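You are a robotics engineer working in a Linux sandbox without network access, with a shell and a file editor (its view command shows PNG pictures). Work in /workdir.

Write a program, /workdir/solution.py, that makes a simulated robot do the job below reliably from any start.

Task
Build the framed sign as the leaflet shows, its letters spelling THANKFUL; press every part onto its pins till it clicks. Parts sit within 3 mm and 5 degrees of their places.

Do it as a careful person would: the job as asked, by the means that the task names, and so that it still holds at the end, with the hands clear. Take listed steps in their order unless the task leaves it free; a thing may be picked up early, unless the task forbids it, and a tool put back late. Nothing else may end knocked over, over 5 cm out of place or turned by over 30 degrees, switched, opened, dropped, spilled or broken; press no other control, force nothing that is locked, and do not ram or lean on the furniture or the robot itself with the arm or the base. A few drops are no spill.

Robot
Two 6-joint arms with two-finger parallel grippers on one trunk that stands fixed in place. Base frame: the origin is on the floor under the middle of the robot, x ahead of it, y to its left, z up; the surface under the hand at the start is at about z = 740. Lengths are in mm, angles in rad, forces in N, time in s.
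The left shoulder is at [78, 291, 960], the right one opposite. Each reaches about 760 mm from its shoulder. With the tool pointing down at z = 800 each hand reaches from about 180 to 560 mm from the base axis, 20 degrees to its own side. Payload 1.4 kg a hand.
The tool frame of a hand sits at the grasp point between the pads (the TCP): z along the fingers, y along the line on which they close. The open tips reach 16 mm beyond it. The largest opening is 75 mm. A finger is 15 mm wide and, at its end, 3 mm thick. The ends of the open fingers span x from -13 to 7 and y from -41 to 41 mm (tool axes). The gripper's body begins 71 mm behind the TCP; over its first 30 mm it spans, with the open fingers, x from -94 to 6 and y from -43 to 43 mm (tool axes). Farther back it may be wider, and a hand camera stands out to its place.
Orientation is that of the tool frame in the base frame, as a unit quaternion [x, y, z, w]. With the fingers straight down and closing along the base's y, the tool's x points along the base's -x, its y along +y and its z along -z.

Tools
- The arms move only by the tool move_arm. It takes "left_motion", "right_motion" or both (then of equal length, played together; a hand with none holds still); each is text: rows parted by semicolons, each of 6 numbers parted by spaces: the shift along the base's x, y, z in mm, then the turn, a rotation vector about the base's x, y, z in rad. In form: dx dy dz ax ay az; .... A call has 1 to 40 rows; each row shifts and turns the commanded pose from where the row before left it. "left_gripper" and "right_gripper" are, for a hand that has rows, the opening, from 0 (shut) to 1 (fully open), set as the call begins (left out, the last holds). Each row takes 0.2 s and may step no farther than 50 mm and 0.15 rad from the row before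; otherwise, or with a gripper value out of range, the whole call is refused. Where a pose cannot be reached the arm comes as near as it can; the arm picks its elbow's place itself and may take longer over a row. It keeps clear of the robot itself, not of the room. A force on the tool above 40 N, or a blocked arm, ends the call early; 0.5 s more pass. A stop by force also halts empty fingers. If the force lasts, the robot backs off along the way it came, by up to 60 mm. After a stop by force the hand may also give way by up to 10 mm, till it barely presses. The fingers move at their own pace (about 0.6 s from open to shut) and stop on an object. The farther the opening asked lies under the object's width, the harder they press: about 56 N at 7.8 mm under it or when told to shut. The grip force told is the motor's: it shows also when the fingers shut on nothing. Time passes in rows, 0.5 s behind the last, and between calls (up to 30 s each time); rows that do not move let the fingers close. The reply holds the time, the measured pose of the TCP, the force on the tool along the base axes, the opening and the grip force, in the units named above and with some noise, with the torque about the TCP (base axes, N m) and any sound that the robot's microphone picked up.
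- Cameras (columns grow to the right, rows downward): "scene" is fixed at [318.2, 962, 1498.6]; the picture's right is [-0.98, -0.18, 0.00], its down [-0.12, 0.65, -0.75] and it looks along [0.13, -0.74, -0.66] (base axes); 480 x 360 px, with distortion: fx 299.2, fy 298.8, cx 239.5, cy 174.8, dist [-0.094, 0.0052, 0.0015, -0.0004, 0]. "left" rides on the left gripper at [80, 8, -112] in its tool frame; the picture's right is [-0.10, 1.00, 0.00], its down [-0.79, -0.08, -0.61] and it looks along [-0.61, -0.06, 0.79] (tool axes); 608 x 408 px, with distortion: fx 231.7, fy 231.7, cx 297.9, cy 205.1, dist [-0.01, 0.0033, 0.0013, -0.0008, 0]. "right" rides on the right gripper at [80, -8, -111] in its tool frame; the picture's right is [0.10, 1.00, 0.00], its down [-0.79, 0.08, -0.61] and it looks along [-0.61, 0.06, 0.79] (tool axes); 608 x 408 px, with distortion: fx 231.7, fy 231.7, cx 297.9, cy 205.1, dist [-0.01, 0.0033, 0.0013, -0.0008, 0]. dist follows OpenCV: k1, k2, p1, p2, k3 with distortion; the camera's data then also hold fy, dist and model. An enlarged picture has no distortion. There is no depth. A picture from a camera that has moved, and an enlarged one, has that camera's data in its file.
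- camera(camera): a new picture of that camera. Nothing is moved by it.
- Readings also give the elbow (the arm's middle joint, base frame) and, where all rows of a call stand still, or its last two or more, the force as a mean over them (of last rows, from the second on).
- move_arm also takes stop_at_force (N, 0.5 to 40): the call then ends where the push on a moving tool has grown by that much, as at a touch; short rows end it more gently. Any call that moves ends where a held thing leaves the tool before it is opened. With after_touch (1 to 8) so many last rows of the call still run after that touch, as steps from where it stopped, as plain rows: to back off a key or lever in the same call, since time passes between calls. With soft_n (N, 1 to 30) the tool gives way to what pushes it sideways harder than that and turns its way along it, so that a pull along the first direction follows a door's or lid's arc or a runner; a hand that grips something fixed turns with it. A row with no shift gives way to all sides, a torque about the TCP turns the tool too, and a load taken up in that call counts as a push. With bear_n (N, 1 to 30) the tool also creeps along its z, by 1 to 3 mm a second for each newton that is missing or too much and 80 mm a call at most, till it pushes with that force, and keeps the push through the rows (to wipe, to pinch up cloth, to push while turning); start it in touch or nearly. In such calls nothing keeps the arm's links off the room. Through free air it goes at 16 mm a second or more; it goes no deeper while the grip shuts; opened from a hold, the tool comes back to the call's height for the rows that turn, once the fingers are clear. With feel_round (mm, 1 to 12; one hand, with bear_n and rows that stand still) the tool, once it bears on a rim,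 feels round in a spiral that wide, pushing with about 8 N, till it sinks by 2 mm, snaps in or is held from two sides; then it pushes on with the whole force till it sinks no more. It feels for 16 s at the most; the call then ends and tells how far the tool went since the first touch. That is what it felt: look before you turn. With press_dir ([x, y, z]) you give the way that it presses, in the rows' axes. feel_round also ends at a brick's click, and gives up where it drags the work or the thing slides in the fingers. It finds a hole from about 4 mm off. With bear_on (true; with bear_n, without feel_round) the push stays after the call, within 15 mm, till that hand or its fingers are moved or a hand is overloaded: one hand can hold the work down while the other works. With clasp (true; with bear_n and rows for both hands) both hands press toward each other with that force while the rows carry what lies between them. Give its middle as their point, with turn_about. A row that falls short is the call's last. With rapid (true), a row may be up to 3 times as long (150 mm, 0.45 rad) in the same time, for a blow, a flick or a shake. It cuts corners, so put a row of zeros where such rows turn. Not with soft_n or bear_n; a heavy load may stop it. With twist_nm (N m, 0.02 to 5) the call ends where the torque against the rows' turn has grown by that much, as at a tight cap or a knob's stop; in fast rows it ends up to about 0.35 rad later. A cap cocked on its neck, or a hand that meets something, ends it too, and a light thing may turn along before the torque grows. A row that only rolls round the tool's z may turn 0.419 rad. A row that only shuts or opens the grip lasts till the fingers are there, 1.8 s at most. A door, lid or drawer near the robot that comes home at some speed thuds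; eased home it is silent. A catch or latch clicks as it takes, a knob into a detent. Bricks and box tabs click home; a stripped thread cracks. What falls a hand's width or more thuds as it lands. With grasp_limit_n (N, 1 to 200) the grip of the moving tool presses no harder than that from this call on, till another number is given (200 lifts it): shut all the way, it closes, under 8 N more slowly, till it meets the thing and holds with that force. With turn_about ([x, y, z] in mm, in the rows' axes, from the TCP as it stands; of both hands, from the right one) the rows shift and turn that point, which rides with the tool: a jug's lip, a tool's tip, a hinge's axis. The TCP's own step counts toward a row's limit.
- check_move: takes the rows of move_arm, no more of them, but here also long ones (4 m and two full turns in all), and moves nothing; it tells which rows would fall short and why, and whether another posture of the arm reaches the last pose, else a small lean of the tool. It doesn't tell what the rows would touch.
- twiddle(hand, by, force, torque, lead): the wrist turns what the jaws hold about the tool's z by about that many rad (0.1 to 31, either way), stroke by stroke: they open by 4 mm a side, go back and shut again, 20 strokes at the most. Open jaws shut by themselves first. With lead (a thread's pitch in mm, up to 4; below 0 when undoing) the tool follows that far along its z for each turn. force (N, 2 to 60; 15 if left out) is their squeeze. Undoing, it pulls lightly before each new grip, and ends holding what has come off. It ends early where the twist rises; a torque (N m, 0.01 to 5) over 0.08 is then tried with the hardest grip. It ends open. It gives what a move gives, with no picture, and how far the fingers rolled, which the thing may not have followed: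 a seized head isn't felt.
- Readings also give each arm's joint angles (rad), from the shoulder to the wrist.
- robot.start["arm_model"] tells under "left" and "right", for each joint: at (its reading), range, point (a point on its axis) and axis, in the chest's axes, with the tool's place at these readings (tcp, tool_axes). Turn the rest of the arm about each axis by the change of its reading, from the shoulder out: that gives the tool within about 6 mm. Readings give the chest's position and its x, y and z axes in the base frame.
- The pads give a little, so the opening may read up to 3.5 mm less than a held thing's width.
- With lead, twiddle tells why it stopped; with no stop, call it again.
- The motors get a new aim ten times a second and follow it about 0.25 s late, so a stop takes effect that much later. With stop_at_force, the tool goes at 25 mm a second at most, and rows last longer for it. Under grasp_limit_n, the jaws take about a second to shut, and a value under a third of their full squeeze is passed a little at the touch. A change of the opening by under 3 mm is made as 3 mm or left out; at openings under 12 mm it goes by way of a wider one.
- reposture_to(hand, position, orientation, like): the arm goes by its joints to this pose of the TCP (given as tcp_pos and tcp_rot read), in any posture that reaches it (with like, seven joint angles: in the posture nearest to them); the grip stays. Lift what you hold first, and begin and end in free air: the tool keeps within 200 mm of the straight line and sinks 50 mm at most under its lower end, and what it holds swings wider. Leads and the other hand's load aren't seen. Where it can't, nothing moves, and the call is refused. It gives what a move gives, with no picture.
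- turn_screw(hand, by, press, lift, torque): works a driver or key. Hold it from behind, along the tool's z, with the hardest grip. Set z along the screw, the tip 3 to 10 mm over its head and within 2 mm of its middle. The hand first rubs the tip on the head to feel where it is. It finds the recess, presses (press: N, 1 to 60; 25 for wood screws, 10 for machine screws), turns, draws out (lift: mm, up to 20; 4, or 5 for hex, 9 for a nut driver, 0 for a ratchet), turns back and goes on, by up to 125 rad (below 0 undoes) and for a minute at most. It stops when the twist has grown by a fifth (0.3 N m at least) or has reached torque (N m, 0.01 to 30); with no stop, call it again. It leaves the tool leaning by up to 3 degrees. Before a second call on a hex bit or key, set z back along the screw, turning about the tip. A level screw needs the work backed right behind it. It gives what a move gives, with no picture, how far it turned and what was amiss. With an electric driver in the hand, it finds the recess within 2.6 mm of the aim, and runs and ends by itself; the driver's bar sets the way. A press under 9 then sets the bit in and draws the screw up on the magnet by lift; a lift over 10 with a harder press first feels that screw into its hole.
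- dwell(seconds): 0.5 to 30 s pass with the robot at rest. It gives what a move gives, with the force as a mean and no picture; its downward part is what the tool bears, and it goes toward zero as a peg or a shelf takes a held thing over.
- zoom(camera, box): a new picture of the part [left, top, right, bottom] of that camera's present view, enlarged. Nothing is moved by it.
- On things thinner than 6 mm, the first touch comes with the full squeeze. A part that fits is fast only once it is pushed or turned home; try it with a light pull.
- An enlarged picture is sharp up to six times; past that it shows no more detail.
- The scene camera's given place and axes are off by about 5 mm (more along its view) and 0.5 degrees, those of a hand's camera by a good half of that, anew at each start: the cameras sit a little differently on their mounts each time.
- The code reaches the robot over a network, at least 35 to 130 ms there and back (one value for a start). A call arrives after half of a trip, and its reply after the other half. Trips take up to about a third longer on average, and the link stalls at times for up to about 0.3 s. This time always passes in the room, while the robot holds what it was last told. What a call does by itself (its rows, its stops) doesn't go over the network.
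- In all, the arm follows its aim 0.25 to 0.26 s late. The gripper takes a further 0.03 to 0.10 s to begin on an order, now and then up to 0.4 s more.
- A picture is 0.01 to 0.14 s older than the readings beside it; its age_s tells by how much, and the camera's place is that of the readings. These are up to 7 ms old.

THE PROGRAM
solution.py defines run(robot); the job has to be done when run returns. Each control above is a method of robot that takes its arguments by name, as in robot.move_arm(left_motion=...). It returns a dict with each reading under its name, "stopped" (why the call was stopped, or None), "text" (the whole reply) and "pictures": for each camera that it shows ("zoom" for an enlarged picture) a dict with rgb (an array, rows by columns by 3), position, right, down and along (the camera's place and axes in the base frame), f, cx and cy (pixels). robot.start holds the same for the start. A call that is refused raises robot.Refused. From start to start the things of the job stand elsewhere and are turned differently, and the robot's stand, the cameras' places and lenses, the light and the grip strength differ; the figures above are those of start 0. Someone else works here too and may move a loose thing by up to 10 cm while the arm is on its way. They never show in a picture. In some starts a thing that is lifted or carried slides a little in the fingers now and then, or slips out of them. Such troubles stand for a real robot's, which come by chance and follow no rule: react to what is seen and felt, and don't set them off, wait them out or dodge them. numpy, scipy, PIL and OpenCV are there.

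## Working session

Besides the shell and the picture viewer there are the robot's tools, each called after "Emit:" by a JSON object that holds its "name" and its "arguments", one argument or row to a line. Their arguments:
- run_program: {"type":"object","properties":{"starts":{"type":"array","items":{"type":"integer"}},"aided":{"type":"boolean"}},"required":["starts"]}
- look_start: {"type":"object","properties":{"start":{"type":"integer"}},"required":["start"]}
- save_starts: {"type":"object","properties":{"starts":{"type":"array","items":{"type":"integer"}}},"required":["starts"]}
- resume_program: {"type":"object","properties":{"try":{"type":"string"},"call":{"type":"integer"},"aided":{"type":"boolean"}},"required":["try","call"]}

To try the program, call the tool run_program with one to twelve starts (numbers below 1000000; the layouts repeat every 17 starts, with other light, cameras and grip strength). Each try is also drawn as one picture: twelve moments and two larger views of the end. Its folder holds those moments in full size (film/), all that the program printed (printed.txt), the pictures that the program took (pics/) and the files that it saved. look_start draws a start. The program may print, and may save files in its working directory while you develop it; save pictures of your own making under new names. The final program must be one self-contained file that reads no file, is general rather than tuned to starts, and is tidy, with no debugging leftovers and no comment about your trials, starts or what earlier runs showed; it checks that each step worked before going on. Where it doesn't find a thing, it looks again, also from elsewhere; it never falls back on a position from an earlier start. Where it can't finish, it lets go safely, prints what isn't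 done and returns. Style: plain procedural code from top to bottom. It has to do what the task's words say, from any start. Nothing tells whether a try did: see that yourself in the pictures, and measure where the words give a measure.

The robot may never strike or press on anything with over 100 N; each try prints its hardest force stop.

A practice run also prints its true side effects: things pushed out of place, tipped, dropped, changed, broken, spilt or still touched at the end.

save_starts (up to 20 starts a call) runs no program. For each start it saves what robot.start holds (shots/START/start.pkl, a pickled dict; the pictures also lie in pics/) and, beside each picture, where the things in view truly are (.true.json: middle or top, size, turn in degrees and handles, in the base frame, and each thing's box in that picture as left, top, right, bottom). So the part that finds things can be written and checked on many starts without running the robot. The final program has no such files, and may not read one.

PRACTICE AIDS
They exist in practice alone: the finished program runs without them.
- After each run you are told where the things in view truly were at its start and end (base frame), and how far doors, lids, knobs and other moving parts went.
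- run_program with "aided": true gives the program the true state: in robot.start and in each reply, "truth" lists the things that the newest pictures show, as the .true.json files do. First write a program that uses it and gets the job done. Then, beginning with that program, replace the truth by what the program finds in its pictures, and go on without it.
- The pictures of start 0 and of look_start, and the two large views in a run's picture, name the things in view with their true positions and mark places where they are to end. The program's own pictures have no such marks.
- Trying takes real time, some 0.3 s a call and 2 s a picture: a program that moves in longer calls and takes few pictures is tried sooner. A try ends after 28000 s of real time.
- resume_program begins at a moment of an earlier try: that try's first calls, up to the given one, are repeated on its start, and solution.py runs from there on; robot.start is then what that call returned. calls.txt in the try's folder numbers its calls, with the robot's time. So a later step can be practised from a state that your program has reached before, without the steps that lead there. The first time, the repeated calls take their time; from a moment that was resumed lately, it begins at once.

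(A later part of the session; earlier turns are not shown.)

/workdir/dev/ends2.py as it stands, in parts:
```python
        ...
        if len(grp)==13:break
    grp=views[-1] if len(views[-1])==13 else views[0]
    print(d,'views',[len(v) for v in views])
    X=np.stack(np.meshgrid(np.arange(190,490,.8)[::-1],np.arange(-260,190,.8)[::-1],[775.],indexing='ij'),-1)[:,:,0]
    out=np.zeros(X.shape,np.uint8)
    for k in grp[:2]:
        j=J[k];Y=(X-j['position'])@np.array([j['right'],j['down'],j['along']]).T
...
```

View /workdir/tmp/m.png

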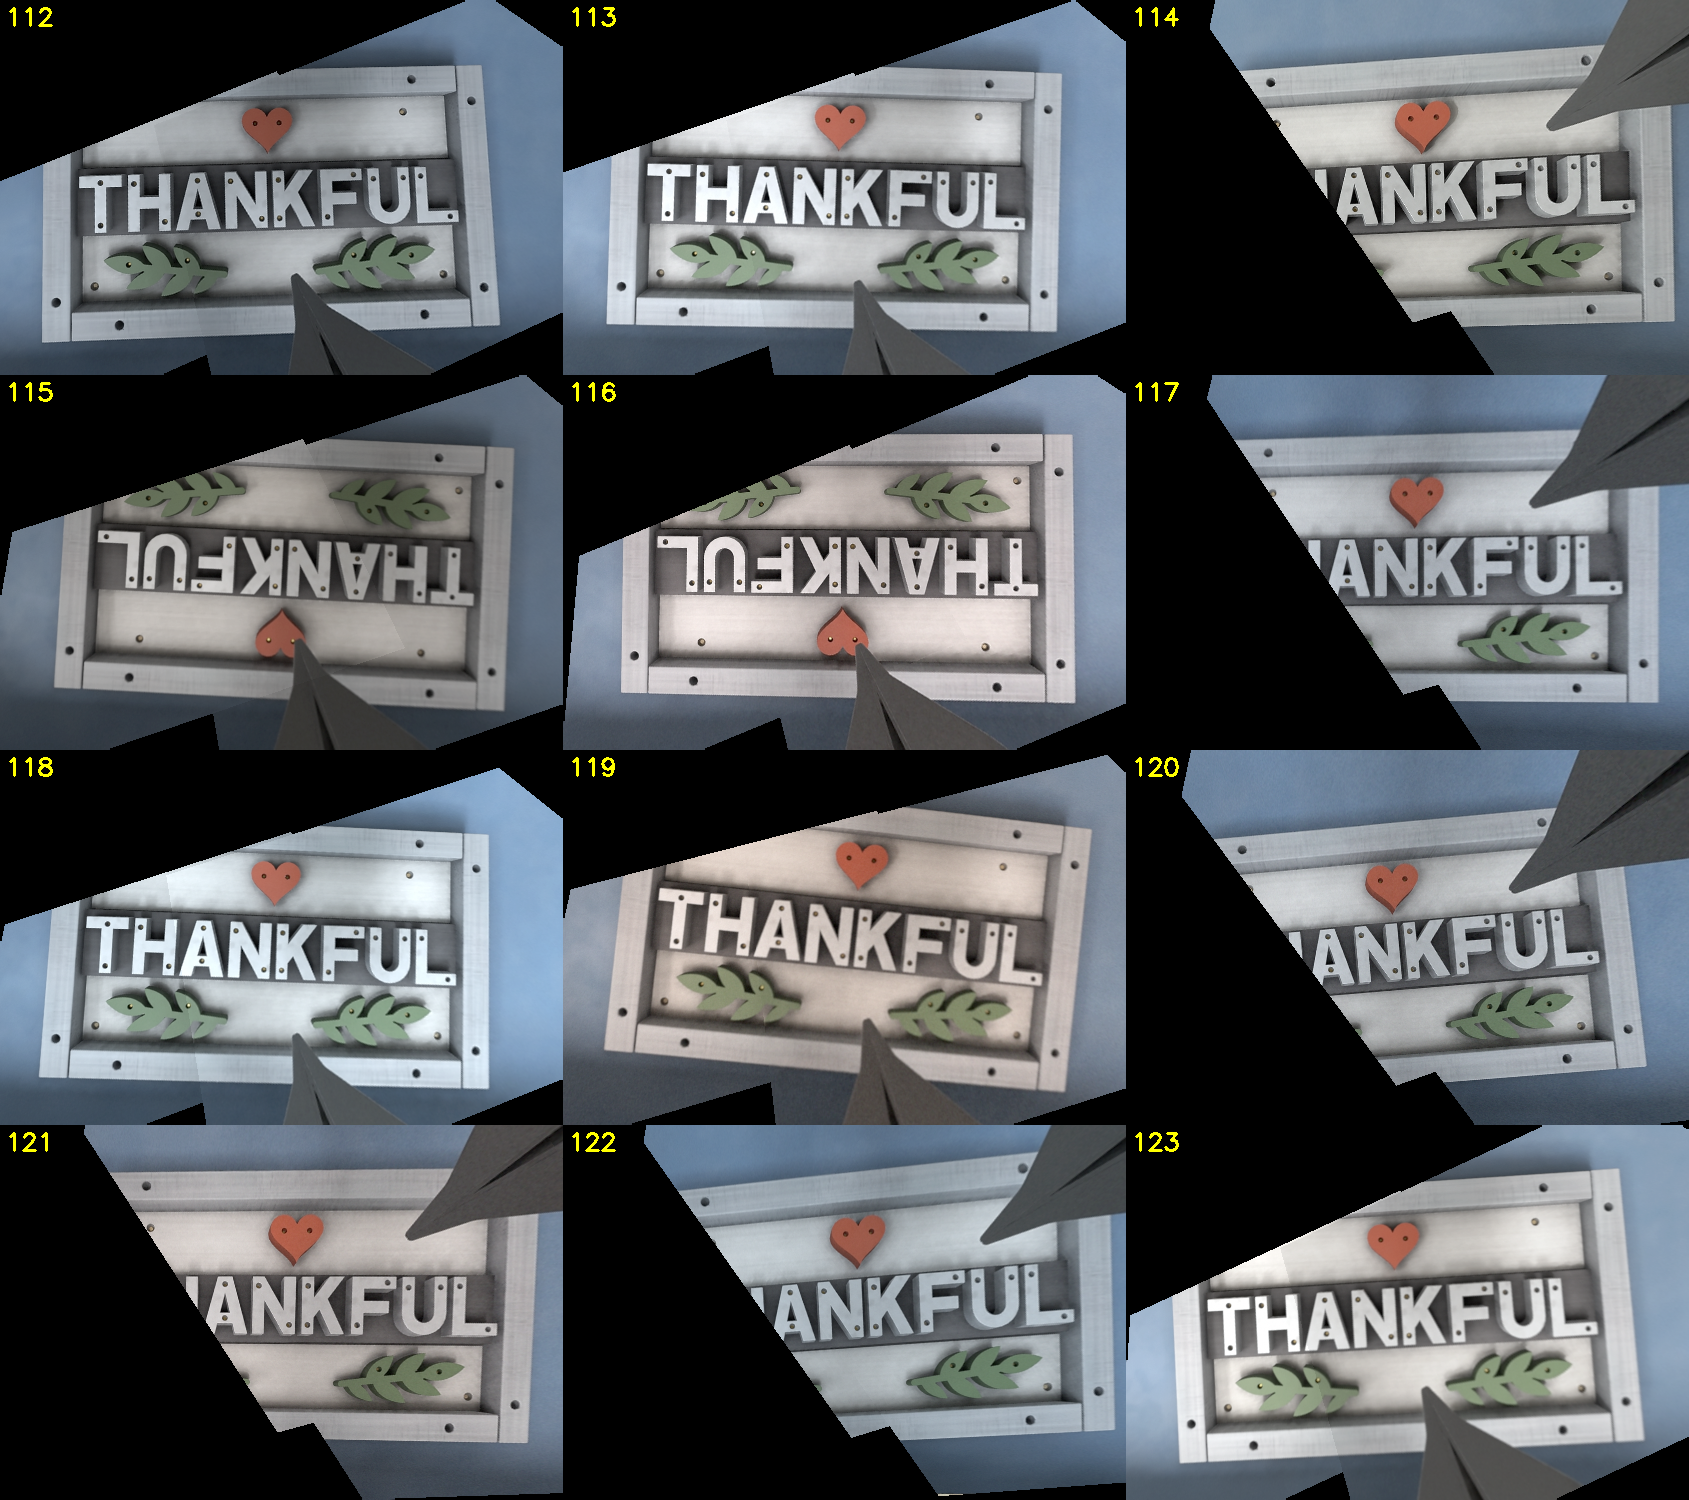

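```bash
cd /workdir; python - <<'P'
import re
s=open('dev/ends2.py').read()
s=s.replace("    grp=views[-1] if len(views[-1])==13 else views[0]\n","    if len(views)==1 and len(sys.argv)>2:continue\n    grp=views[-1]\n")
s=s.replace("for k in grp[:2]:","for k in (views[0] if len(sys.argv)>2 else grp)[:2]:")
open('dev/ends2.py','w').write(s)
P
python dev/ends2.py 031 second >/dev/null
```

```text
(no output)
```

View /workdir/tmp/m.png

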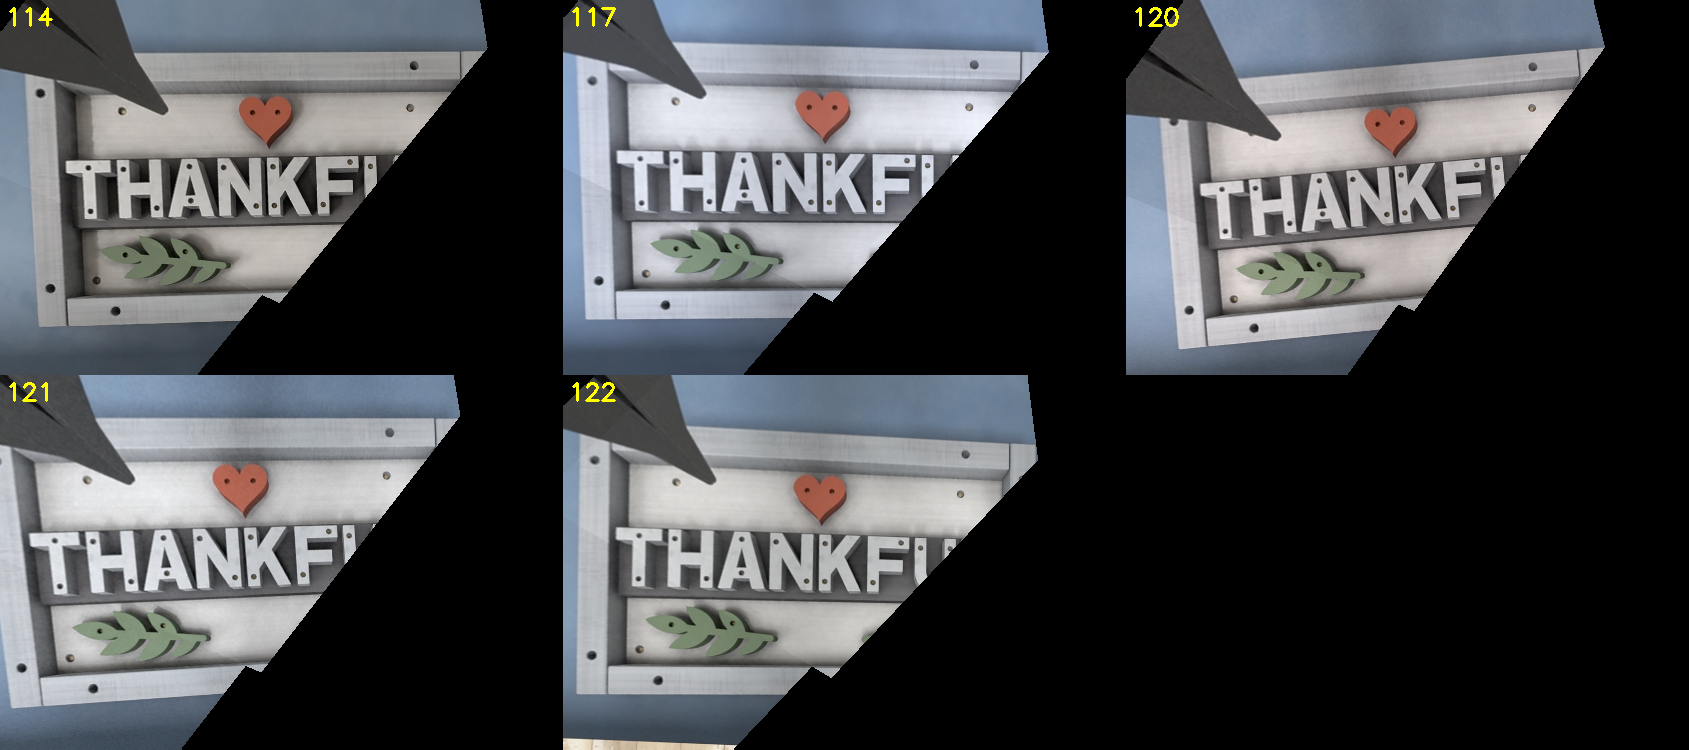

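Emit:
{"name": "run_program", "arguments": {
  "starts": [124,125,126,127,128,129,130,131,132,133,134,135]
}}

```text
start 124: the program ran to its end; ended at 1334 s after 985 calls; force stops 0; side effects: none; picture: runs/032_start124/film.png
truly, at the start (base frame, mm): sign board middle [500.0, 0.0, 751.0], turned -90.0 degrees; two-pin plank middle [536.0, 424.0, 749.0], turned -92.0 degrees; four-pin plank middle [640.0, 442.0, 749.0], turned -87.0 degrees; word plank middle [691.0, -59.0, 753.0], turned -96.0 degrees; long frame rail middle [460.0, 364.0, 753.0], turned 91.0 degrees; long frame rail middle [310.0, 404.0, 753.0], turned -90.0 degrees; short frame rail middle [683.0, -263.0, 753.0], turned -99.0 degrees; short frame rail middle [392.0, -620.0, 753.0], turned 117.0 degrees; t-shaped letter middle [718.0, -399.0, 745.0], turned -28.0 degrees; h-shaped letter middle [536.0, -465.0, 745.0], turned -119.0 degrees; a-shaped letter middle [390.0, -387.0, 745.0], turned 79.0 degrees; n-shaped letter middle [459.0, -371.0, 745.0], turned -166.0 degrees; k-shaped letter middle [407.0, -263.0, 745.0], turned -12.0 degrees; f-shaped letter middle [322.0, -117.0, 745.0], turned 106.0 degrees; u-shaped letter middle [312.0, -395.0, 745.0], turned 147.0 degrees; l-shaped letter middle [590.0, -346.0, 745.0], turned -145.0 degrees
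truly, at the end (base frame, mm): sign board middle [339.0, -36.0, 751.0], turned -91.0 degrees; two-pin plank middle [395.0, -37.0, 759.0], turned -91.0 degrees; four-pin plank middle [284.0, -35.0, 759.0], turned -91.0 degrees; word plank middle [339.0, -36.0, 763.0], turned -91.0 degrees; long frame rail middle [246.0, -34.0, 764.0], turned -91.0 degrees; long frame rail middle [433.0, -38.0, 764.0], turned 89.0 degrees; short frame rail middle [343.0, 133.0, 764.0], turned -91.0 degrees; short frame rail middle [336.0, -205.0, 764.0], turned 89.0 degrees; t-shaped letter middle [342.0, 97.0, 774.0], turned -91.0 degrees; h-shaped letter middle [342.0, 59.0, 774.0], turned -91.0 degrees; a-shaped letter middle [341.0, 21.0, 774.0], turned -91.0 degrees; n-shaped letter middle [340.0, -17.0, 774.0], turned -91.0 degrees; k-shaped letter middle [339.0, -55.0, 774.0], turned -91.0 degrees; f-shaped letter middle [338.0, -93.0, 774.0], turned -91.0 degrees; u-shaped letter middle [337.0, -131.0, 774.0], turned -91.0 degrees; l-shaped letter middle [337.0, -169.0, 774.0], turned -91.0 degrees
Put back for another try: short rail
Slipped out of the fingers: U
Slipped out of the fingers: U
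Slipped out of the fingers: F
The sign is built, and all its parts have clicked home.

start 125: the program ran to its end; ended at 1443 s after 987 calls; force stops 0; side effects: none; picture: runs/032_start125/film.png
truly, at the start (base frame, mm): sign board middle [500.0, -100.0, 751.0], turned -90.0 degrees; two-pin plank middle [591.0, 264.0, 749.0], turned -90.0 degrees; four-pin plank middle [728.0, 323.0, 749.0], turned -67.0 degrees; word plank middle [695.0, -63.0, 753.0], turned -86.0 degrees; long frame rail middle [320.0, 404.0, 753.0], turned 108.0 degrees; long frame rail middle [451.0, 360.0, 753.0], turned 87.0 degrees; short frame rail middle [562.0, -429.0, 753.0], turned 7.0 degrees; short frame rail middle [736.0, -547.0, 753.0], turned -167.0 degrees; t-shaped letter middle [478.0, -381.0, 745.0], turned -153.0 degrees; h-shaped letter middle [508.0, -577.0, 745.0], turned 77.0 degrees; a-shaped letter middle [571.0, -687.0, 745.0], turned 4.0 degrees; n-shaped letter middle [309.0, -191.0, 745.0], turned -152.0 degrees; k-shaped letter middle [463.0, -462.0, 745.0], turned -151.0 degrees; f-shaped letter middle [718.0, -356.0, 745.0], turned 6.0 degrees; u-shaped letter middle [334.0, -338.0, 745.0], turned 102.0 degrees; l-shaped letter middle [677.0, -286.0, 745.0], turned -43.0 degrees
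truly, at the end (base frame, mm): sign board middle [335.0, -38.0, 751.0], turned -91.0 degrees; two-pin plank middle [390.0, -39.0, 759.0], turned -91.0 degrees; four-pin plank middle [279.0, -37.0, 759.0], turned -91.0 degrees; word plank middle [335.0, -38.0, 763.0], turned -91.0 degrees; long frame rail middle [241.0, -37.0, 764.0], turned -91.0 degrees; long frame rail middle [429.0, -39.0, 764.0], turned -91.0 degrees; short frame rail middle [332.0, -207.0, 764.0], turned -91.0 degrees; short frame rail middle [337.0, 131.0, 764.0], turned -91.0 degrees; t-shaped letter middle [337.0, 95.0, 774.0], turned -90.0 degrees; h-shaped letter middle [336.0, 57.0, 774.0], turned -91.0 degrees; a-shaped letter middle [335.0, 19.0, 774.0], turned -90.0 degrees; n-shaped letter middle [335.0, -19.0, 774.0], turned 89.0 degrees; k-shaped letter middle [334.0, -57.0, 774.0], turned -90.0 degrees; f-shaped letter middle [334.0, -95.0, 774.0], turned -90.0 degrees; u-shaped letter middle [333.0, -133.0, 774.0], turned -91.0 degrees; l-shaped letter middle [333.0, -171.0, 774.0], turned -91.0 degrees
Slipped out of the fingers: N
Did not click: L
Slipped out of the fingers: F
The sign is built, and all its parts have clicked home.

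start 126: the program ran to its end; ended at 1125 s after 845 calls; force stops 0; side effects: none; picture: runs/032_start126/film.png
truly, at the start (base frame, mm): sign board middle [388.0, -47.0, 751.0], turned -10.0 degrees; two-pin plank middle [565.0, 358.0, 749.0], turned -92.0 degrees; four-pin plank middle [666.0, 322.0, 749.0], turned -90.0 degrees; word plank middle [654.0, -16.0, 753.0], turned -100.0 degrees; long frame rail middle [325.0, 382.0, 753.0], turned 122.0 degrees; long frame rail middle [488.0, 390.0, 753.0], turned -91.0 degrees; short frame rail middle [321.0, -331.0, 753.0], turned 6.0 degrees; short frame rail middle [746.0, -319.0, 753.0], turned 172.0 degrees; t-shaped letter middle [426.0, -489.0, 745.0], turned -110.0 degrees; h-shaped letter middle [522.0, -481.0, 745.0], turned -119.0 degrees; a-shaped letter middle [246.0, -413.0, 745.0], turned 73.0 degrees; n-shaped letter middle [533.0, -319.0, 745.0], turned -173.0 degrees; k-shaped letter middle [431.0, -679.0, 745.0], turned -7.0 degrees; f-shaped letter middle [651.0, -348.0, 745.0], turned 80.0 degrees; u-shaped letter middle [399.0, -364.0, 745.0], turned -50.0 degrees; l-shaped letter middle [575.0, -246.0, 745.0], turned -40.0 degrees
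truly, at the end (base frame, mm): sign board middle [332.0, -38.0, 751.0], turned -90.0 degrees; two-pin plank middle [387.0, -38.0, 759.0], turned -90.0 degrees; four-pin plank middle [276.0, -38.0, 759.0], turned -90.0 degrees; word plank middle [332.0, -38.0, 763.0], turned -90.0 degrees; long frame rail middle [426.0, -38.0, 764.0], turned 90.0 degrees; long frame rail middle [238.0, -37.0, 764.0], turned 90.0 degrees; short frame rail middle [331.0, -207.0, 764.0], turned 90.0 degrees; short frame rail middle [333.0, 131.0, 764.0], turned 90.0 degrees; t-shaped letter middle [332.0, 95.0, 774.0], turned -90.0 degrees; h-shaped letter middle [332.0, 57.0, 774.0], turned -90.0 degrees; a-shaped letter middle [332.0, 19.0, 774.0], turned -90.0 degrees; n-shaped letter middle [332.0, -19.0, 774.0], turned -90.0 degrees; k-shaped letter middle [332.0, -57.0, 774.0], turned -91.0 degrees; f-shaped letter middle [331.0, -95.0, 774.0], turned -90.0 degrees; u-shaped letter middle [331.0, -133.0, 774.0], turned -90.0 degrees; l-shaped letter middle [331.0, -171.0, 774.0], turned -90.0 degrees
The sign is built, and all its parts have clicked home.

start 127: the program ran to its end; ended at 1237 s after 870 calls; force stops 0; side effects: none; picture: runs/032_start127/film.png
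truly, at the start (base frame, mm): sign board middle [504.0, 19.0, 751.0], turned -92.0 degrees; two-pin plank middle [546.0, 392.0, 749.0], turned -91.0 degrees; four-pin plank middle [743.0, 353.0, 749.0], turned 72.0 degrees; word plank middle [670.0, 0.0, 753.0], turned -90.0 degrees; long frame rail middle [341.0, 505.0, 753.0], turned 117.0 degrees; long frame rail middle [474.0, 425.0, 753.0], turned -84.0 degrees; short frame rail middle [389.0, -354.0, 753.0], turned -91.0 degrees; short frame rail middle [616.0, -338.0, 753.0], turned 0.0 degrees; t-shaped letter middle [348.0, -33.0, 745.0], turned -106.0 degrees; h-shaped letter middle [559.0, -294.0, 745.0], turned 174.0 degrees; a-shaped letter middle [395.0, -435.0, 745.0], turned -28.0 degrees; n-shaped letter middle [430.0, -239.0, 745.0], turned 113.0 degrees; k-shaped letter middle [300.0, -159.0, 745.0], turned 49.0 degrees; f-shaped letter middle [227.0, -235.0, 745.0], turned -92.0 degrees; u-shaped letter middle [244.0, -313.0, 745.0], turned 22.0 degrees; l-shaped letter middle [587.0, -525.0, 745.0], turned -91.0 degrees
truly, at the end (base frame, mm): sign board middle [339.0, -36.0, 751.0], turned -90.0 degrees; two-pin plank middle [394.0, -36.0, 759.0], turned -90.0 degrees; four-pin plank middle [284.0, -36.0, 759.0], turned -90.0 degrees; word plank middle [339.0, -36.0, 763.0], turned -90.0 degrees; long frame rail middle [245.0, -36.0, 764.0], turned -90.0 degrees; long frame rail middle [433.0, -36.0, 764.0], turned 90.0 degrees; short frame rail middle [339.0, -205.0, 764.0], turned -90.0 degrees; short frame rail middle [339.0, 133.0, 764.0], turned 90.0 degrees; t-shaped letter middle [339.0, 97.0, 774.0], turned -90.0 degrees; h-shaped letter middle [339.0, 59.0, 774.0], turned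 90.0 degrees; a-shaped letter middle [339.0, 21.0, 774.0], turned -90.0 degrees; n-shaped letter middle [339.0, -17.0, 774.0], turned 90.0 degrees; k-shaped letter middle [339.0, -55.0, 774.0], turned -90.0 degrees; f-shaped letter middle [339.0, -93.0, 774.0], turned -90.0 degrees; u-shaped letter middle [339.0, -131.0, 774.0], turned -90.0 degrees; l-shaped letter middle [339.0, -169.0, 774.0], turned -90.0 degrees
The sign is built, and all its parts have clicked home.

start 128: the program ran to its end; ended at 1136 s after 856 calls; force stops 0; side effects: none; picture: runs/032_start128/film.png
truly, at the start (base frame, mm): sign board middle [415.0, -37.0, 751.0], turned -164.0 degrees; two-pin plank middle [508.0, 331.0, 749.0], turned -91.0 degrees; four-pin plank middle [624.0, 291.0, 749.0], turned 89.0 degrees; word plank middle [702.0, -77.0, 753.0], turned -89.0 degrees; long frame rail middle [312.0, 462.0, 753.0], turned 94.0 degrees; long frame rail middle [397.0, 433.0, 753.0], turned -87.0 degrees; short frame rail middle [473.0, -378.0, 753.0], turned 0.0 degrees; short frame rail middle [596.0, -330.0, 753.0], turned 2.0 degrees; t-shaped letter middle [313.0, -448.0, 745.0], turned 70.0 degrees; h-shaped letter middle [527.0, -375.0, 745.0], turned 143.0 degrees; a-shaped letter middle [677.0, -354.0, 745.0], turned -62.0 degrees; n-shaped letter middle [386.0, -356.0, 745.0], turned -111.0 degrees; k-shaped letter middle [534.0, -249.0, 745.0], turned 103.0 degrees; f-shaped letter middle [705.0, -279.0, 745.0], turned 13.0 degrees; u-shaped letter middle [410.0, -289.0, 745.0], turned -101.0 degrees; l-shaped letter middle [245.0, -611.0, 745.0], turned -137.0 degrees
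truly, at the end (base frame, mm): sign board middle [334.0, -32.0, 751.0], turned -91.0 degrees; two-pin plank middle [390.0, -33.0, 759.0], turned -91.0 degrees; four-pin plank middle [279.0, -32.0, 759.0], turned -91.0 degrees; word plank middle [334.0, -32.0, 763.0], turned -91.0 degrees; long frame rail middle [428.0, -34.0, 764.0], turned -90.0 degrees; long frame rail middle [240.0, -31.0, 764.0], turned 89.0 degrees; short frame rail middle [332.0, -201.0, 764.0], turned 89.0 degrees; short frame rail middle [336.0, 137.0, 764.0], turned 90.0 degrees; t-shaped letter middle [336.0, 101.0, 774.0], turned -91.0 degrees; h-shaped letter middle [335.0, 63.0, 774.0], turned -91.0 degrees; a-shaped letter middle [335.0, 25.0, 774.0], turned -90.0 degrees; n-shaped letter middle [335.0, -13.0, 774.0], turned -91.0 degrees; k-shaped letter middle [334.0, -51.0, 774.0], turned -90.0 degrees; f-shaped letter middle [334.0, -89.0, 774.0], turned -91.0 degrees; u-shaped letter middle [333.0, -127.0, 774.0], turned -91.0 degrees; l-shaped letter middle [333.0, -165.0, 774.0], turned -91.0 degrees
The sign is built, and all its parts have clicked home.

start 129: the program ran to its end; ended at 1215 s after 897 calls; force stops 0; side effects: none; picture: runs/032_start129/film.png
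truly, at the start (base frame, mm): sign board middle [500.0, -100.0, 751.0], turned -90.0 degrees; two-pin plank middle [580.0, 280.0, 749.0], turned -92.0 degrees; four-pin plank middle [772.0, 299.0, 749.0], turned -110.0 degrees; word plank middle [679.0, -88.0, 753.0], turned -83.0 degrees; long frame rail middle [364.0, 372.0, 753.0], turned 98.0 degrees; long frame rail middle [461.0, 353.0, 753.0], turned 98.0 degrees; short frame rail middle [267.0, -161.0, 753.0], turned -140.0 degrees; short frame rail middle [522.0, -429.0, 753.0], turned -2.0 degrees; t-shaped letter middle [454.0, -374.0, 745.0], turned -48.0 degrees; h-shaped letter middle [490.0, -595.0, 745.0], turned -3.0 degrees; a-shaped letter middle [363.0, -660.0, 745.0], turned -67.0 degrees; n-shaped letter middle [587.0, -556.0, 745.0], turned -40.0 degrees; k-shaped letter middle [355.0, -351.0, 745.0], turned -26.0 degrees; f-shaped letter middle [238.0, -537.0, 745.0], turned -11.0 degrees; u-shaped letter middle [731.0, -371.0, 745.0], turned -121.0 degrees; l-shaped letter middle [724.0, -440.0, 745.0], turned -73.0 degrees
truly, at the end (base frame, mm): sign board middle [336.0, -37.0, 751.0], turned -91.0 degrees; two-pin plank middle [391.0, -37.0, 759.0], turned -91.0 degrees; four-pin plank middle [280.0, -36.0, 759.0], turned -91.0 degrees; word plank middle [336.0, -37.0, 763.0], turned -91.0 degrees; long frame rail middle [242.0, -35.0, 764.0], turned -91.0 degrees; long frame rail middle [430.0, -38.0, 764.0], turned 89.0 degrees; short frame rail middle [338.0, 132.0, 764.0], turned -91.0 degrees; short frame rail middle [333.0, -206.0, 764.0], turned 89.0 degrees; t-shaped letter middle [337.0, 96.0, 774.0], turned -91.0 degrees; h-shaped letter middle [337.0, 58.0, 774.0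], turned 89.0 degrees; a-shaped letter middle [336.0, 20.0, 774.0], turned -91.0 degrees; n-shaped letter middle [336.0, -18.0, 774.0], turned 89.0 degrees; k-shaped letter middle [335.0, -55.0, 774.0], turned -91.0 degrees; f-shaped letter middle [335.0, -94.0, 774.0], turned -91.0 degrees; u-shaped letter middle [334.0, -132.0, 774.0], turned -90.0 degrees; l-shaped letter middle [334.0, -170.0, 774.0], turned -91.0 degrees
The sign is built, and all its parts have clicked home.

start 130: the program ran to its end; ended at 1188 s after 871 calls; force stops 0; side effects: none; picture: runs/032_start130/film.png
truly, at the start (base frame, mm): sign board middle [519.0, 109.0, 751.0], turned -90.0 degrees; two-pin plank middle [565.0, 510.0, 749.0], turned -93.0 degrees; four-pin plank middle [718.0, 490.0, 749.0], turned -103.0 degrees; word plank middle [700.0, 61.0, 753.0], turned -84.0 degrees; long frame rail middle [256.0, 366.0, 753.0], turned 108.0 degrees; long frame rail middle [473.0, 563.0, 753.0], turned -93.0 degrees; short frame rail middle [435.0, -109.0, 753.0], turned -93.0 degrees; short frame rail middle [641.0, -414.0, 753.0], turned 5.0 degrees; t-shaped letter middle [291.0, -249.0, 745.0], turned -86.0 degrees; h-shaped letter middle [426.0, -520.0, 745.0], turned -141.0 degrees; n-shaped letter middle [321.0, 62.0, 745.0], turned 116.0 degrees; k-shaped letter middle [777.0, -233.0, 745.0], turned 112.0 degrees; f-shaped letter middle [608.0, -150.0, 745.0], turned -166.0 degrees; u-shaped letter middle [370.0, -314.0, 745.0], turned -52.0 degrees; l-shaped letter middle [542.0, -303.0, 745.0], turned 15.0 degrees; olive sprig middle [358.0, 207.0, 745.0], turned 84.0 degrees
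truly, at the end (base frame, mm): sign board middle [334.0, -35.0, 751.0], turned -90.0 degrees; two-pin plank middle [390.0, -35.0, 759.0], turned -90.0 degrees; four-pin plank middle [279.0, -35.0, 759.0], turned -90.0 degrees; word plank middle [334.0, -35.0, 763.0], turned -90.0 degrees; long frame rail middle [240.0, -35.0, 764.0], turned 90.0 degrees; long frame rail middle [428.0, -35.0, 764.0], turned 90.0 degrees; short frame rail middle [335.0, -204.0, 764.0], turned -90.0 degrees; short frame rail middle [334.0, 134.0, 764.0], turned 90.0 degrees; t-shaped letter middle [334.0, 98.0, 774.0], turned -90.0 degrees; n-shaped letter middle [334.0, -16.0, 774.0], turned 90.0 degrees; k-shaped letter middle [334.0, -53.0, 774.0], turned -90.0 degrees; f-shaped letter middle [335.0, -92.0, 774.0], turned -90.0 degrees; u-shaped letter middle [335.0, -130.0, 774.0], turned -90.0 degrees; l-shaped letter middle [335.0, -168.0, 774.0], turned -90.0 degrees; olive sprig middle [279.0, 50.0, 766.0], turned -90.0 degrees; olive sprig middle [279.0, -120.0, 766.0], turned -90.0 degrees
Slipped out of the fingers: long rail
The sign is built, and all its parts have clicked home.

start 131: the program ran to its end; ended at 1052 s after 778 calls; force stops 0; side effects: none; picture: runs/032_start131/film.png
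truly, at the start (base frame, mm): sign board middle [508.0, 95.0, 751.0], turned -89.0 degrees; two-pin plank middle [269.0, 464.0, 749.0], turned 105.0 degrees; four-pin plank middle [725.0, 459.0, 749.0], turned -85.0 degrees; word plank middle [666.0, 98.0, 753.0], turned -89.0 degrees; long frame rail middle [392.0, 456.0, 753.0], turned -87.0 degrees; long frame rail middle [462.0, 492.0, 753.0], turned -85.0 degrees; short frame rail middle [687.0, -328.0, 753.0], turned -4.0 degrees; short frame rail middle [546.0, -284.0, 753.0], turned -1.0 degrees; t-shaped letter middle [374.0, -144.0, 745.0], turned 26.0 degrees; h-shaped letter middle [386.0, -300.0, 745.0], turned -131.0 degrees; a-shaped letter middle [619.0, -251.0, 745.0], turned -106.0 degrees; n-shaped letter middle [291.0, -118.0, 745.0], turned 134.0 degrees; k-shaped letter middle [290.0, -510.0, 745.0], turned -136.0 degrees; f-shaped letter middle [447.0, -163.0, 745.0], turned 142.0 degrees; u-shaped letter middle [348.0, -18.0, 745.0], turned 126.0 degrees; l-shaped letter middle [639.0, -552.0, 745.0], turned 147.0 degrees
truly, at the end (base frame, mm): sign board middle [336.0, -33.0, 751.0], turned -90.0 degrees; two-pin plank middle [391.0, -33.0, 759.0], turned -90.0 degrees; four-pin plank middle [280.0, -33.0, 759.0], turned -90.0 degrees; word plank middle [336.0, -33.0, 763.0], turned -90.0 degrees; long frame rail middle [242.0, -34.0, 764.0], turned 90.0 degrees; long frame rail middle [430.0, -32.0, 764.0], turned 90.0 degrees; short frame rail middle [334.0, 136.0, 764.0], turned -89.0 degrees; short frame rail middle [337.0, -202.0, 764.0], turned 91.0 degrees; t-shaped letter middle [335.0, 100.0, 774.0], turned -89.0 degrees; h-shaped letter middle [335.0, 62.0, 774.0],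 turned -89.0 degrees; a-shaped letter middle [335.0, 24.0, 774.0], turned -89.0 degrees; n-shaped letter middle [335.0, -14.0, 774.0], turned -90.0 degrees; k-shaped letter middle [336.0, -52.0, 774.0], turned -90.0 degrees; f-shaped letter middle [336.0, -90.0, 774.0], turned -90.0 degrees; u-shaped letter middle [336.0, -128.0, 774.0], turned -89.0 degrees; l-shaped letter middle [337.0, -166.0, 774.0], turned -90.0 degrees
The sign is built, and all its parts have clicked home.

start 132: the program ran to its end; ended at 1395 s after 951 calls; force stops 0; side effects: none; picture: runs/032_start132/film.png
truly, at the start (base frame, mm): sign board middle [370.0, 132.0, 751.0], turned 168.0 degrees; two-pin plank middle [585.0, 520.0, 749.0], turned -91.0 degrees; four-pin plank middle [677.0, 517.0, 749.0], turned 97.0 degrees; word plank middle [635.0, 137.0, 753.0], turned -93.0 degrees; long frame rail middle [412.0, 524.0, 753.0], turned -93.0 degrees; long frame rail middle [318.0, 504.0, 753.0], turned -77.0 degrees; short frame rail middle [545.0, -215.0, 753.0], turned -5.0 degrees; short frame rail middle [596.0, -199.0, 753.0], turned 0.0 degrees; t-shaped letter middle [383.0, -121.0, 745.0], turned -161.0 degrees; h-shaped letter middle [671.0, -209.0, 745.0], turned 0.0 degrees; a-shaped letter middle [474.0, -351.0, 745.0], turned -107.0 degrees; n-shaped letter middle [292.0, -142.0, 745.0], turned 61.0 degrees; k-shaped letter middle [660.0, -483.0, 745.0], turned 110.0 degrees; f-shaped letter middle [720.0, -303.0, 745.0], turned 99.0 degrees; u-shaped letter middle [423.0, -215.0, 745.0], turned -109.0 degrees; l-shaped letter middle [360.0, -298.0, 745.0], turned -10.0 degrees
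truly, at the end (base frame, mm): sign board middle [334.0, -38.0, 751.0], turned 89.0 degrees; two-pin plank middle [279.0, -37.0, 759.0], turned 89.0 degrees; four-pin plank middle [390.0, -39.0, 759.0], turned 89.0 degrees; word plank middle [334.0, -38.0, 763.0], turned 89.0 degrees; long frame rail middle [240.0, -36.0, 764.0], turned 89.0 degrees; long frame rail middle [428.0, -40.0, 764.0], turned 89.0 degrees; short frame rail middle [331.0, -207.0, 764.0], turned 89.0 degrees; short frame rail middle [338.0, 131.0, 764.0], turned -91.0 degrees; t-shaped letter middle [331.0, -171.0, 774.0], turned 89.0 degrees; h-shaped letter middle [332.0, -133.0, 774.0], turned 89.0 degrees; a-shaped letter middle [333.0, -95.0, 774.0], turned 88.0 degrees; n-shaped letter middle [334.0, -57.0, 774.0], turned -91.0 degrees; k-shaped letter middle [335.0, -19.0, 774.0], turned 89.0 degrees; f-shaped letter middle [336.0, 19.0, 774.0], turned 89.0 degrees; u-shaped letter middle [337.0, 57.0, 774.0], turned 89.0 degrees; l-shaped letter middle [338.0, 95.0, 774.0], turned 89.0 degrees
Slipped out of the fingers: T
Slipped out of the fingers: N
Slipped out of the fingers: U
Slipped out of the fingers: K
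Slipped out of the fingers: F
Slipped out of the fingers: left sprig
The sign is built, and all its parts have clicked home.

start 133: the program ran to its end; ended at 1264 s after 953 calls; force stops 0; side effects: none; picture: runs/032_start133/film.png
truly, at the start (base frame, mm): sign board middle [432.0, -5.0, 751.0], turned 8.0 degrees; two-pin plank middle [542.0, 403.0, 749.0], turned -88.0 degrees; four-pin plank middle [638.0, 369.0, 749.0], turned -96.0 degrees; word plank middle [688.0, 6.0, 753.0], turned -91.0 degrees; long frame rail middle [246.0, 506.0, 753.0], turned -107.0 degrees; long frame rail middle [458.0, 342.0, 753.0], turned -95.0 degrees; short frame rail middle [542.0, -290.0, 753.0], turned -11.0 degrees; short frame rail middle [610.0, -348.0, 753.0], turned -1.0 degrees; t-shaped letter middle [729.0, -390.0, 745.0], turned 119.0 degrees; h-shaped letter middle [424.0, -176.0, 745.0], turned 119.0 degrees; a-shaped letter middle [439.0, -416.0, 745.0], turned 176.0 degrees; n-shaped letter middle [418.0, -271.0, 745.0], turned 53.0 degrees; k-shaped letter middle [438.0, -547.0, 745.0], turned -166.0 degrees; f-shaped letter middle [636.0, -514.0, 745.0], turned -99.0 degrees; u-shaped letter middle [348.0, -191.0, 745.0], turned 167.0 degrees; l-shaped letter middle [770.0, -302.0, 745.0], turned 4.0 degrees
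truly, at the end (base frame, mm): sign board middle [338.0, -35.0, 751.0], turned 89.0 degrees; two-pin plank middle [283.0, -34.0, 759.0], turned 89.0 degrees; four-pin plank middle [393.0, -37.0, 759.0], turned 89.0 degrees; word plank middle [338.0, -35.0, 763.0], turned 88.0 degrees; long frame rail middle [432.0, -38.0, 764.0], turned 89.0 degrees; long frame rail middle [244.0, -33.0, 764.0], turned 89.0 degrees; short frame rail middle [334.0, -204.0, 764.0], turned 89.0 degrees; short frame rail middle [342.0, 134.0, 764.0], turned 89.0 degrees; t-shaped letter middle [335.0, -168.0, 774.0], turned 89.0 degrees; h-shaped letter middle [336.0, -130.0, 774.0], turned 88.0 degrees; a-shaped letter middle [337.0, -92.0, 774.0], turned 89.0 degrees; n-shaped letter middle [338.0, -54.0, 774.0], turned 88.0 degrees; k-shaped letter middle [338.0, -17.0, 774.0], turned 89.0 degrees; f-shaped letter middle [340.0, 22.0, 774.0], turned 89.0 degrees; u-shaped letter middle [341.0, 60.0, 774.0], turned 89.0 degrees; l-shaped letter middle [342.0, 98.0, 774.0], turned 88.0 degrees
Missed by the fingers: word plank
The sign is built, and all its parts have clicked home.

start 134: the program ran to its end; ended at 1202 s after 884 calls; force stops 0; side effects: none; picture: runs/032_start134/film.png
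truly, at the start (base frame, mm): sign board middle [501.0, 7.0, 751.0], turned -92.0 degrees; two-pin plank middle [538.0, 385.0, 749.0], turned -94.0 degrees; four-pin plank middle [679.0, 461.0, 749.0], turned 79.0 degrees; word plank middle [668.0, -11.0, 753.0], turned -91.0 degrees; long frame rail middle [261.0, 363.0, 753.0], turned -100.0 degrees; long frame rail middle [473.0, 396.0, 753.0], turned -89.0 degrees; short frame rail middle [528.0, -346.0, 753.0], turned 2.0 degrees; short frame rail middle [585.0, -332.0, 753.0], turned 7.0 degrees; t-shaped letter middle [300.0, -397.0, 745.0], turned -91.0 degrees; h-shaped letter middle [662.0, -223.0, 745.0], turned 10.0 degrees; a-shaped letter middle [515.0, -500.0, 745.0], turned 51.0 degrees; n-shaped letter middle [647.0, -401.0, 745.0], turned 84.0 degrees; k-shaped letter middle [769.0, -325.0, 745.0], turned -89.0 degrees; f-shaped letter middle [368.0, -431.0, 745.0], turned 176.0 degrees; u-shaped letter middle [329.0, -41.0, 745.0], turned -55.0 degrees; l-shaped letter middle [342.0, -208.0, 745.0], turned -52.0 degrees
truly, at the end (base frame, mm): sign board middle [340.0, -34.0, 751.0], turned -88.0 degrees; two-pin plank middle [395.0, -32.0, 759.0], turned -88.0 degrees; four-pin plank middle [285.0, -35.0, 759.0], turned -88.0 degrees; word plank middle [340.0, -34.0, 763.0], turned -88.0 degrees; long frame rail middle [434.0, -31.0, 764.0], turned 92.0 degrees; long frame rail middle [246.0, -36.0, 764.0], turned 92.0 degrees; short frame rail middle [345.0, -202.0, 764.0], turned -88.0 degrees; short frame rail middle [335.0, 135.0, 764.0], turned 92.0 degrees; t-shaped letter middle [336.0, 99.0, 774.0], turned -88.0 degrees; h-shaped letter middle [337.0, 61.0, 774.0], turned 92.0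 degrees; a-shaped letter middle [338.0, 23.0, 774.0], turned -88.0 degrees; n-shaped letter middle [339.0, -15.0, 774.0], turned 92.0 degrees; k-shaped letter middle [340.0, -52.0, 774.0], turned -88.0 degrees; f-shaped letter middle [342.0, -91.0, 774.0], turned -88.0 degrees; u-shaped letter middle [343.0, -129.0, 774.0], turned -88.0 degrees; l-shaped letter middle [344.0, -167.0, 774.0], turned -88.0 degrees
Slipped out of the fingers: short rail
Slipped out of the fingers: heart
The sign is built, and all its parts have clicked home.

start 135: the program ran to its end; ended at 1188 s after 843 calls; force stops 0; side effects: none; picture: runs/032_start135/film.png
truly, at the start (base frame, mm): sign board middle [505.0, 8.0, 751.0], turned -92.0 degrees; two-pin plank middle [552.0, 365.0, 749.0], turned -87.0 degrees; four-pin plank middle [637.0, 415.0, 749.0], turned -89.0 degrees; word plank middle [676.0, 9.0, 753.0], turned -92.0 degrees; long frame rail middle [262.0, 210.0, 753.0], turned -112.0 degrees; long frame rail middle [311.0, 533.0, 753.0], turned 175.0 degrees; short frame rail middle [564.0, -307.0, 753.0], turned -1.0 degrees; short frame rail middle [611.0, -325.0, 753.0], turned 0.0 degrees; t-shaped letter middle [284.0, 4.0, 745.0], turned -89.0 degrees; h-shaped letter middle [662.0, -488.0, 745.0], turned -69.0 degrees; a-shaped letter middle [335.0, -104.0, 745.0], turned 25.0 degrees; n-shaped letter middle [689.0, -290.0, 745.0], turned -128.0 degrees; k-shaped letter middle [262.0, -409.0, 745.0], turned 123.0 degrees; f-shaped letter middle [776.0, -324.0, 745.0], turned -42.0 degrees; u-shaped letter middle [441.0, -278.0, 745.0], turned -176.0 degrees; l-shaped letter middle [502.0, -352.0, 745.0], turned 97.0 degrees
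truly, at the end (base frame, mm): sign board middle [337.0, -33.0, 751.0], turned -88.0 degrees; two-pin plank middle [392.0, -31.0, 759.0], turned -88.0 degrees; four-pin plank middle [282.0, -34.0, 759.0], turned -88.0 degrees; word plank middle [337.0, -33.0, 763.0], turned -88.0 degrees; long frame rail middle [431.0, -30.0, 764.0], turned -88.0 degrees; long frame rail middle [243.0, -35.0, 764.0], turned 92.0 degrees; short frame rail middle [342.0, -201.0, 764.0], turned 92.0 degrees; short frame rail middle [332.0, 136.0, 764.0], turned -88.0 degrees; t-shaped letter middle [333.0, 100.0, 774.0], turned -88.0 degrees; h-shaped letter middle [334.0, 62.0, 774.0], turned -89.0 degrees; a-shaped letter middle [335.0, 24.0, 774.0], turned -88.0 degrees; n-shaped letter middle [337.0, -14.0, 774.0], turned -88.0 degrees; k-shaped letter middle [338.0, -51.0, 774.0], turned -88.0 degrees; f-shaped letter middle [339.0, -89.0, 774.0], turned -88.0 degrees; u-shaped letter middle [340.0, -127.0, 774.0], turned -88.0 degrees; l-shaped letter middle [341.0, -165.0, 774.0], turned -88.0 degrees
The sign is built, and all its parts have clicked home.
```

```bash
cd /workdir; python - <<'P'
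s=open('dev/ends2.py').read()
s=s.replace("for k in (views[0] if len(sys.argv)>2 else grp)[:2]:","for k in [k for v in views for k in v[:2]]:")
open('dev/ends2.py','w').write(s)
P
python dev/ends2.py 032 | cut -c10- | tr '\n' ';'; echo; cat runs/03[12]_start*/printed.txt | cut -d: -f1 | sort | uniq -c; grep -l Slipped runs/03[12]_start*/printed.txt | wc -l; cmp solution.py runs/032_start135/solution.py && cmp solution.py runs/031_start112/solution.py && echo same; grep -nE 'open\(|pickle|truth|import |print\(' solution.py
```

```text
start124 views [4, 13];start125 views [13];start126 views [4, 13];start127 views [13];start128 views [13];start129 views [4, 13];start130 views [13];start131 views [4, 13];start132 views [13];start133 views [13];start134 views [13];start135 views [13];
      1 Did not click
      2 Missed by the fingers
      1 Put back for another try
     16 Slipped out of the fingers
     24 The sign is built, and all its parts have clicked home.
7
same
7:from itertools import product
9:import cv2
10:import numpy as np
11:from scipy.optimize import least_squares
12:from scipy.spatial.transform import Rotation
1942:    print('Missed by the fingers:', part['kind'])
1963:    print('Slipped out of the fingers:', load['part']['kind'])
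2114:                print('Did not click:', part['kind'])
2120:        print('Put back for another try:', part['kind'])
2280:    print('Not done; ' + '; '.join(faults) if faults else 'The sign is built, and all its parts have clicked home.')
```

View /workdir/tmp/m.png

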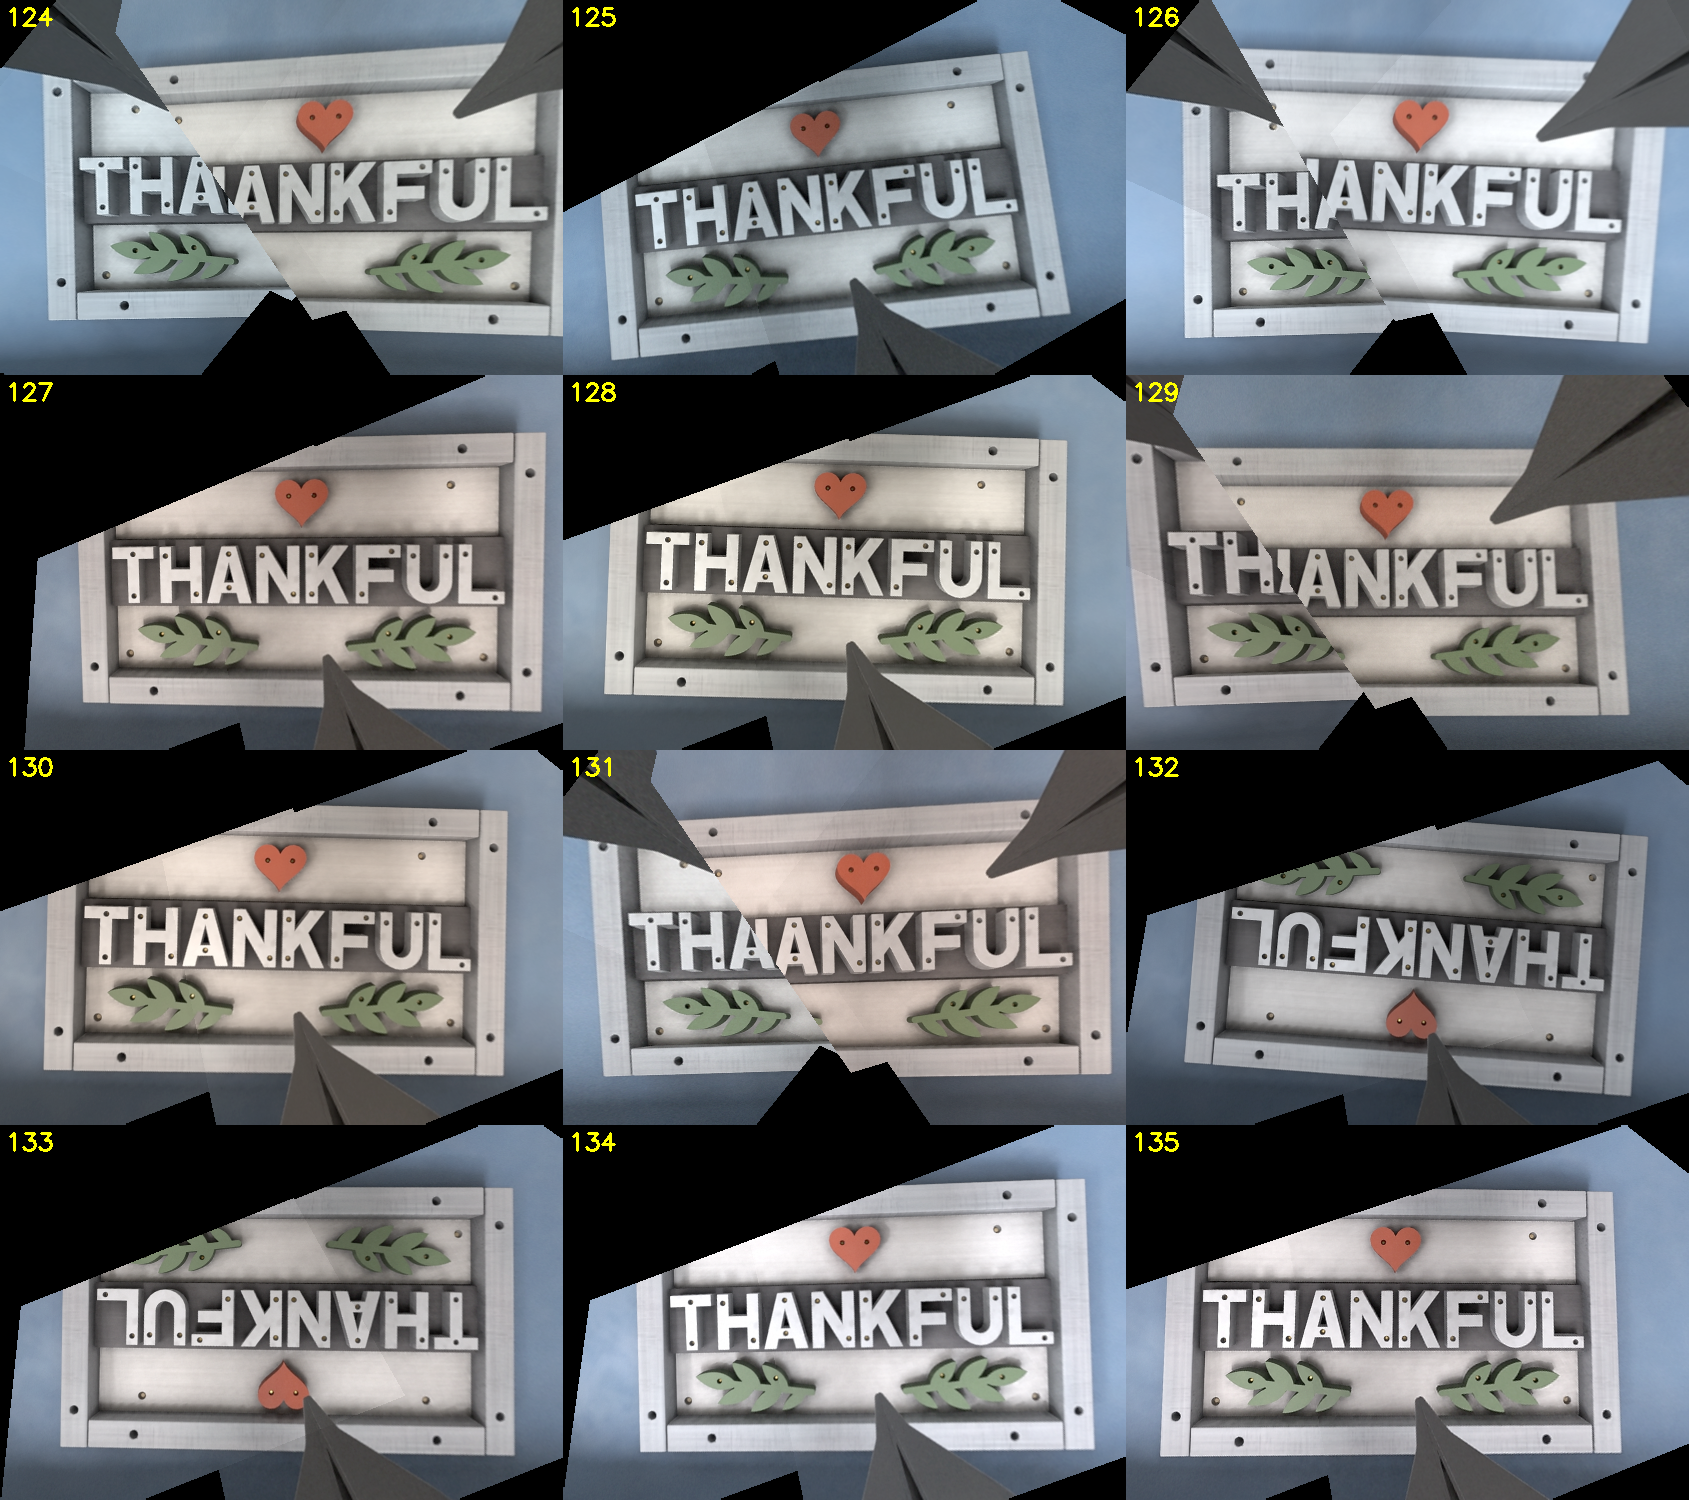

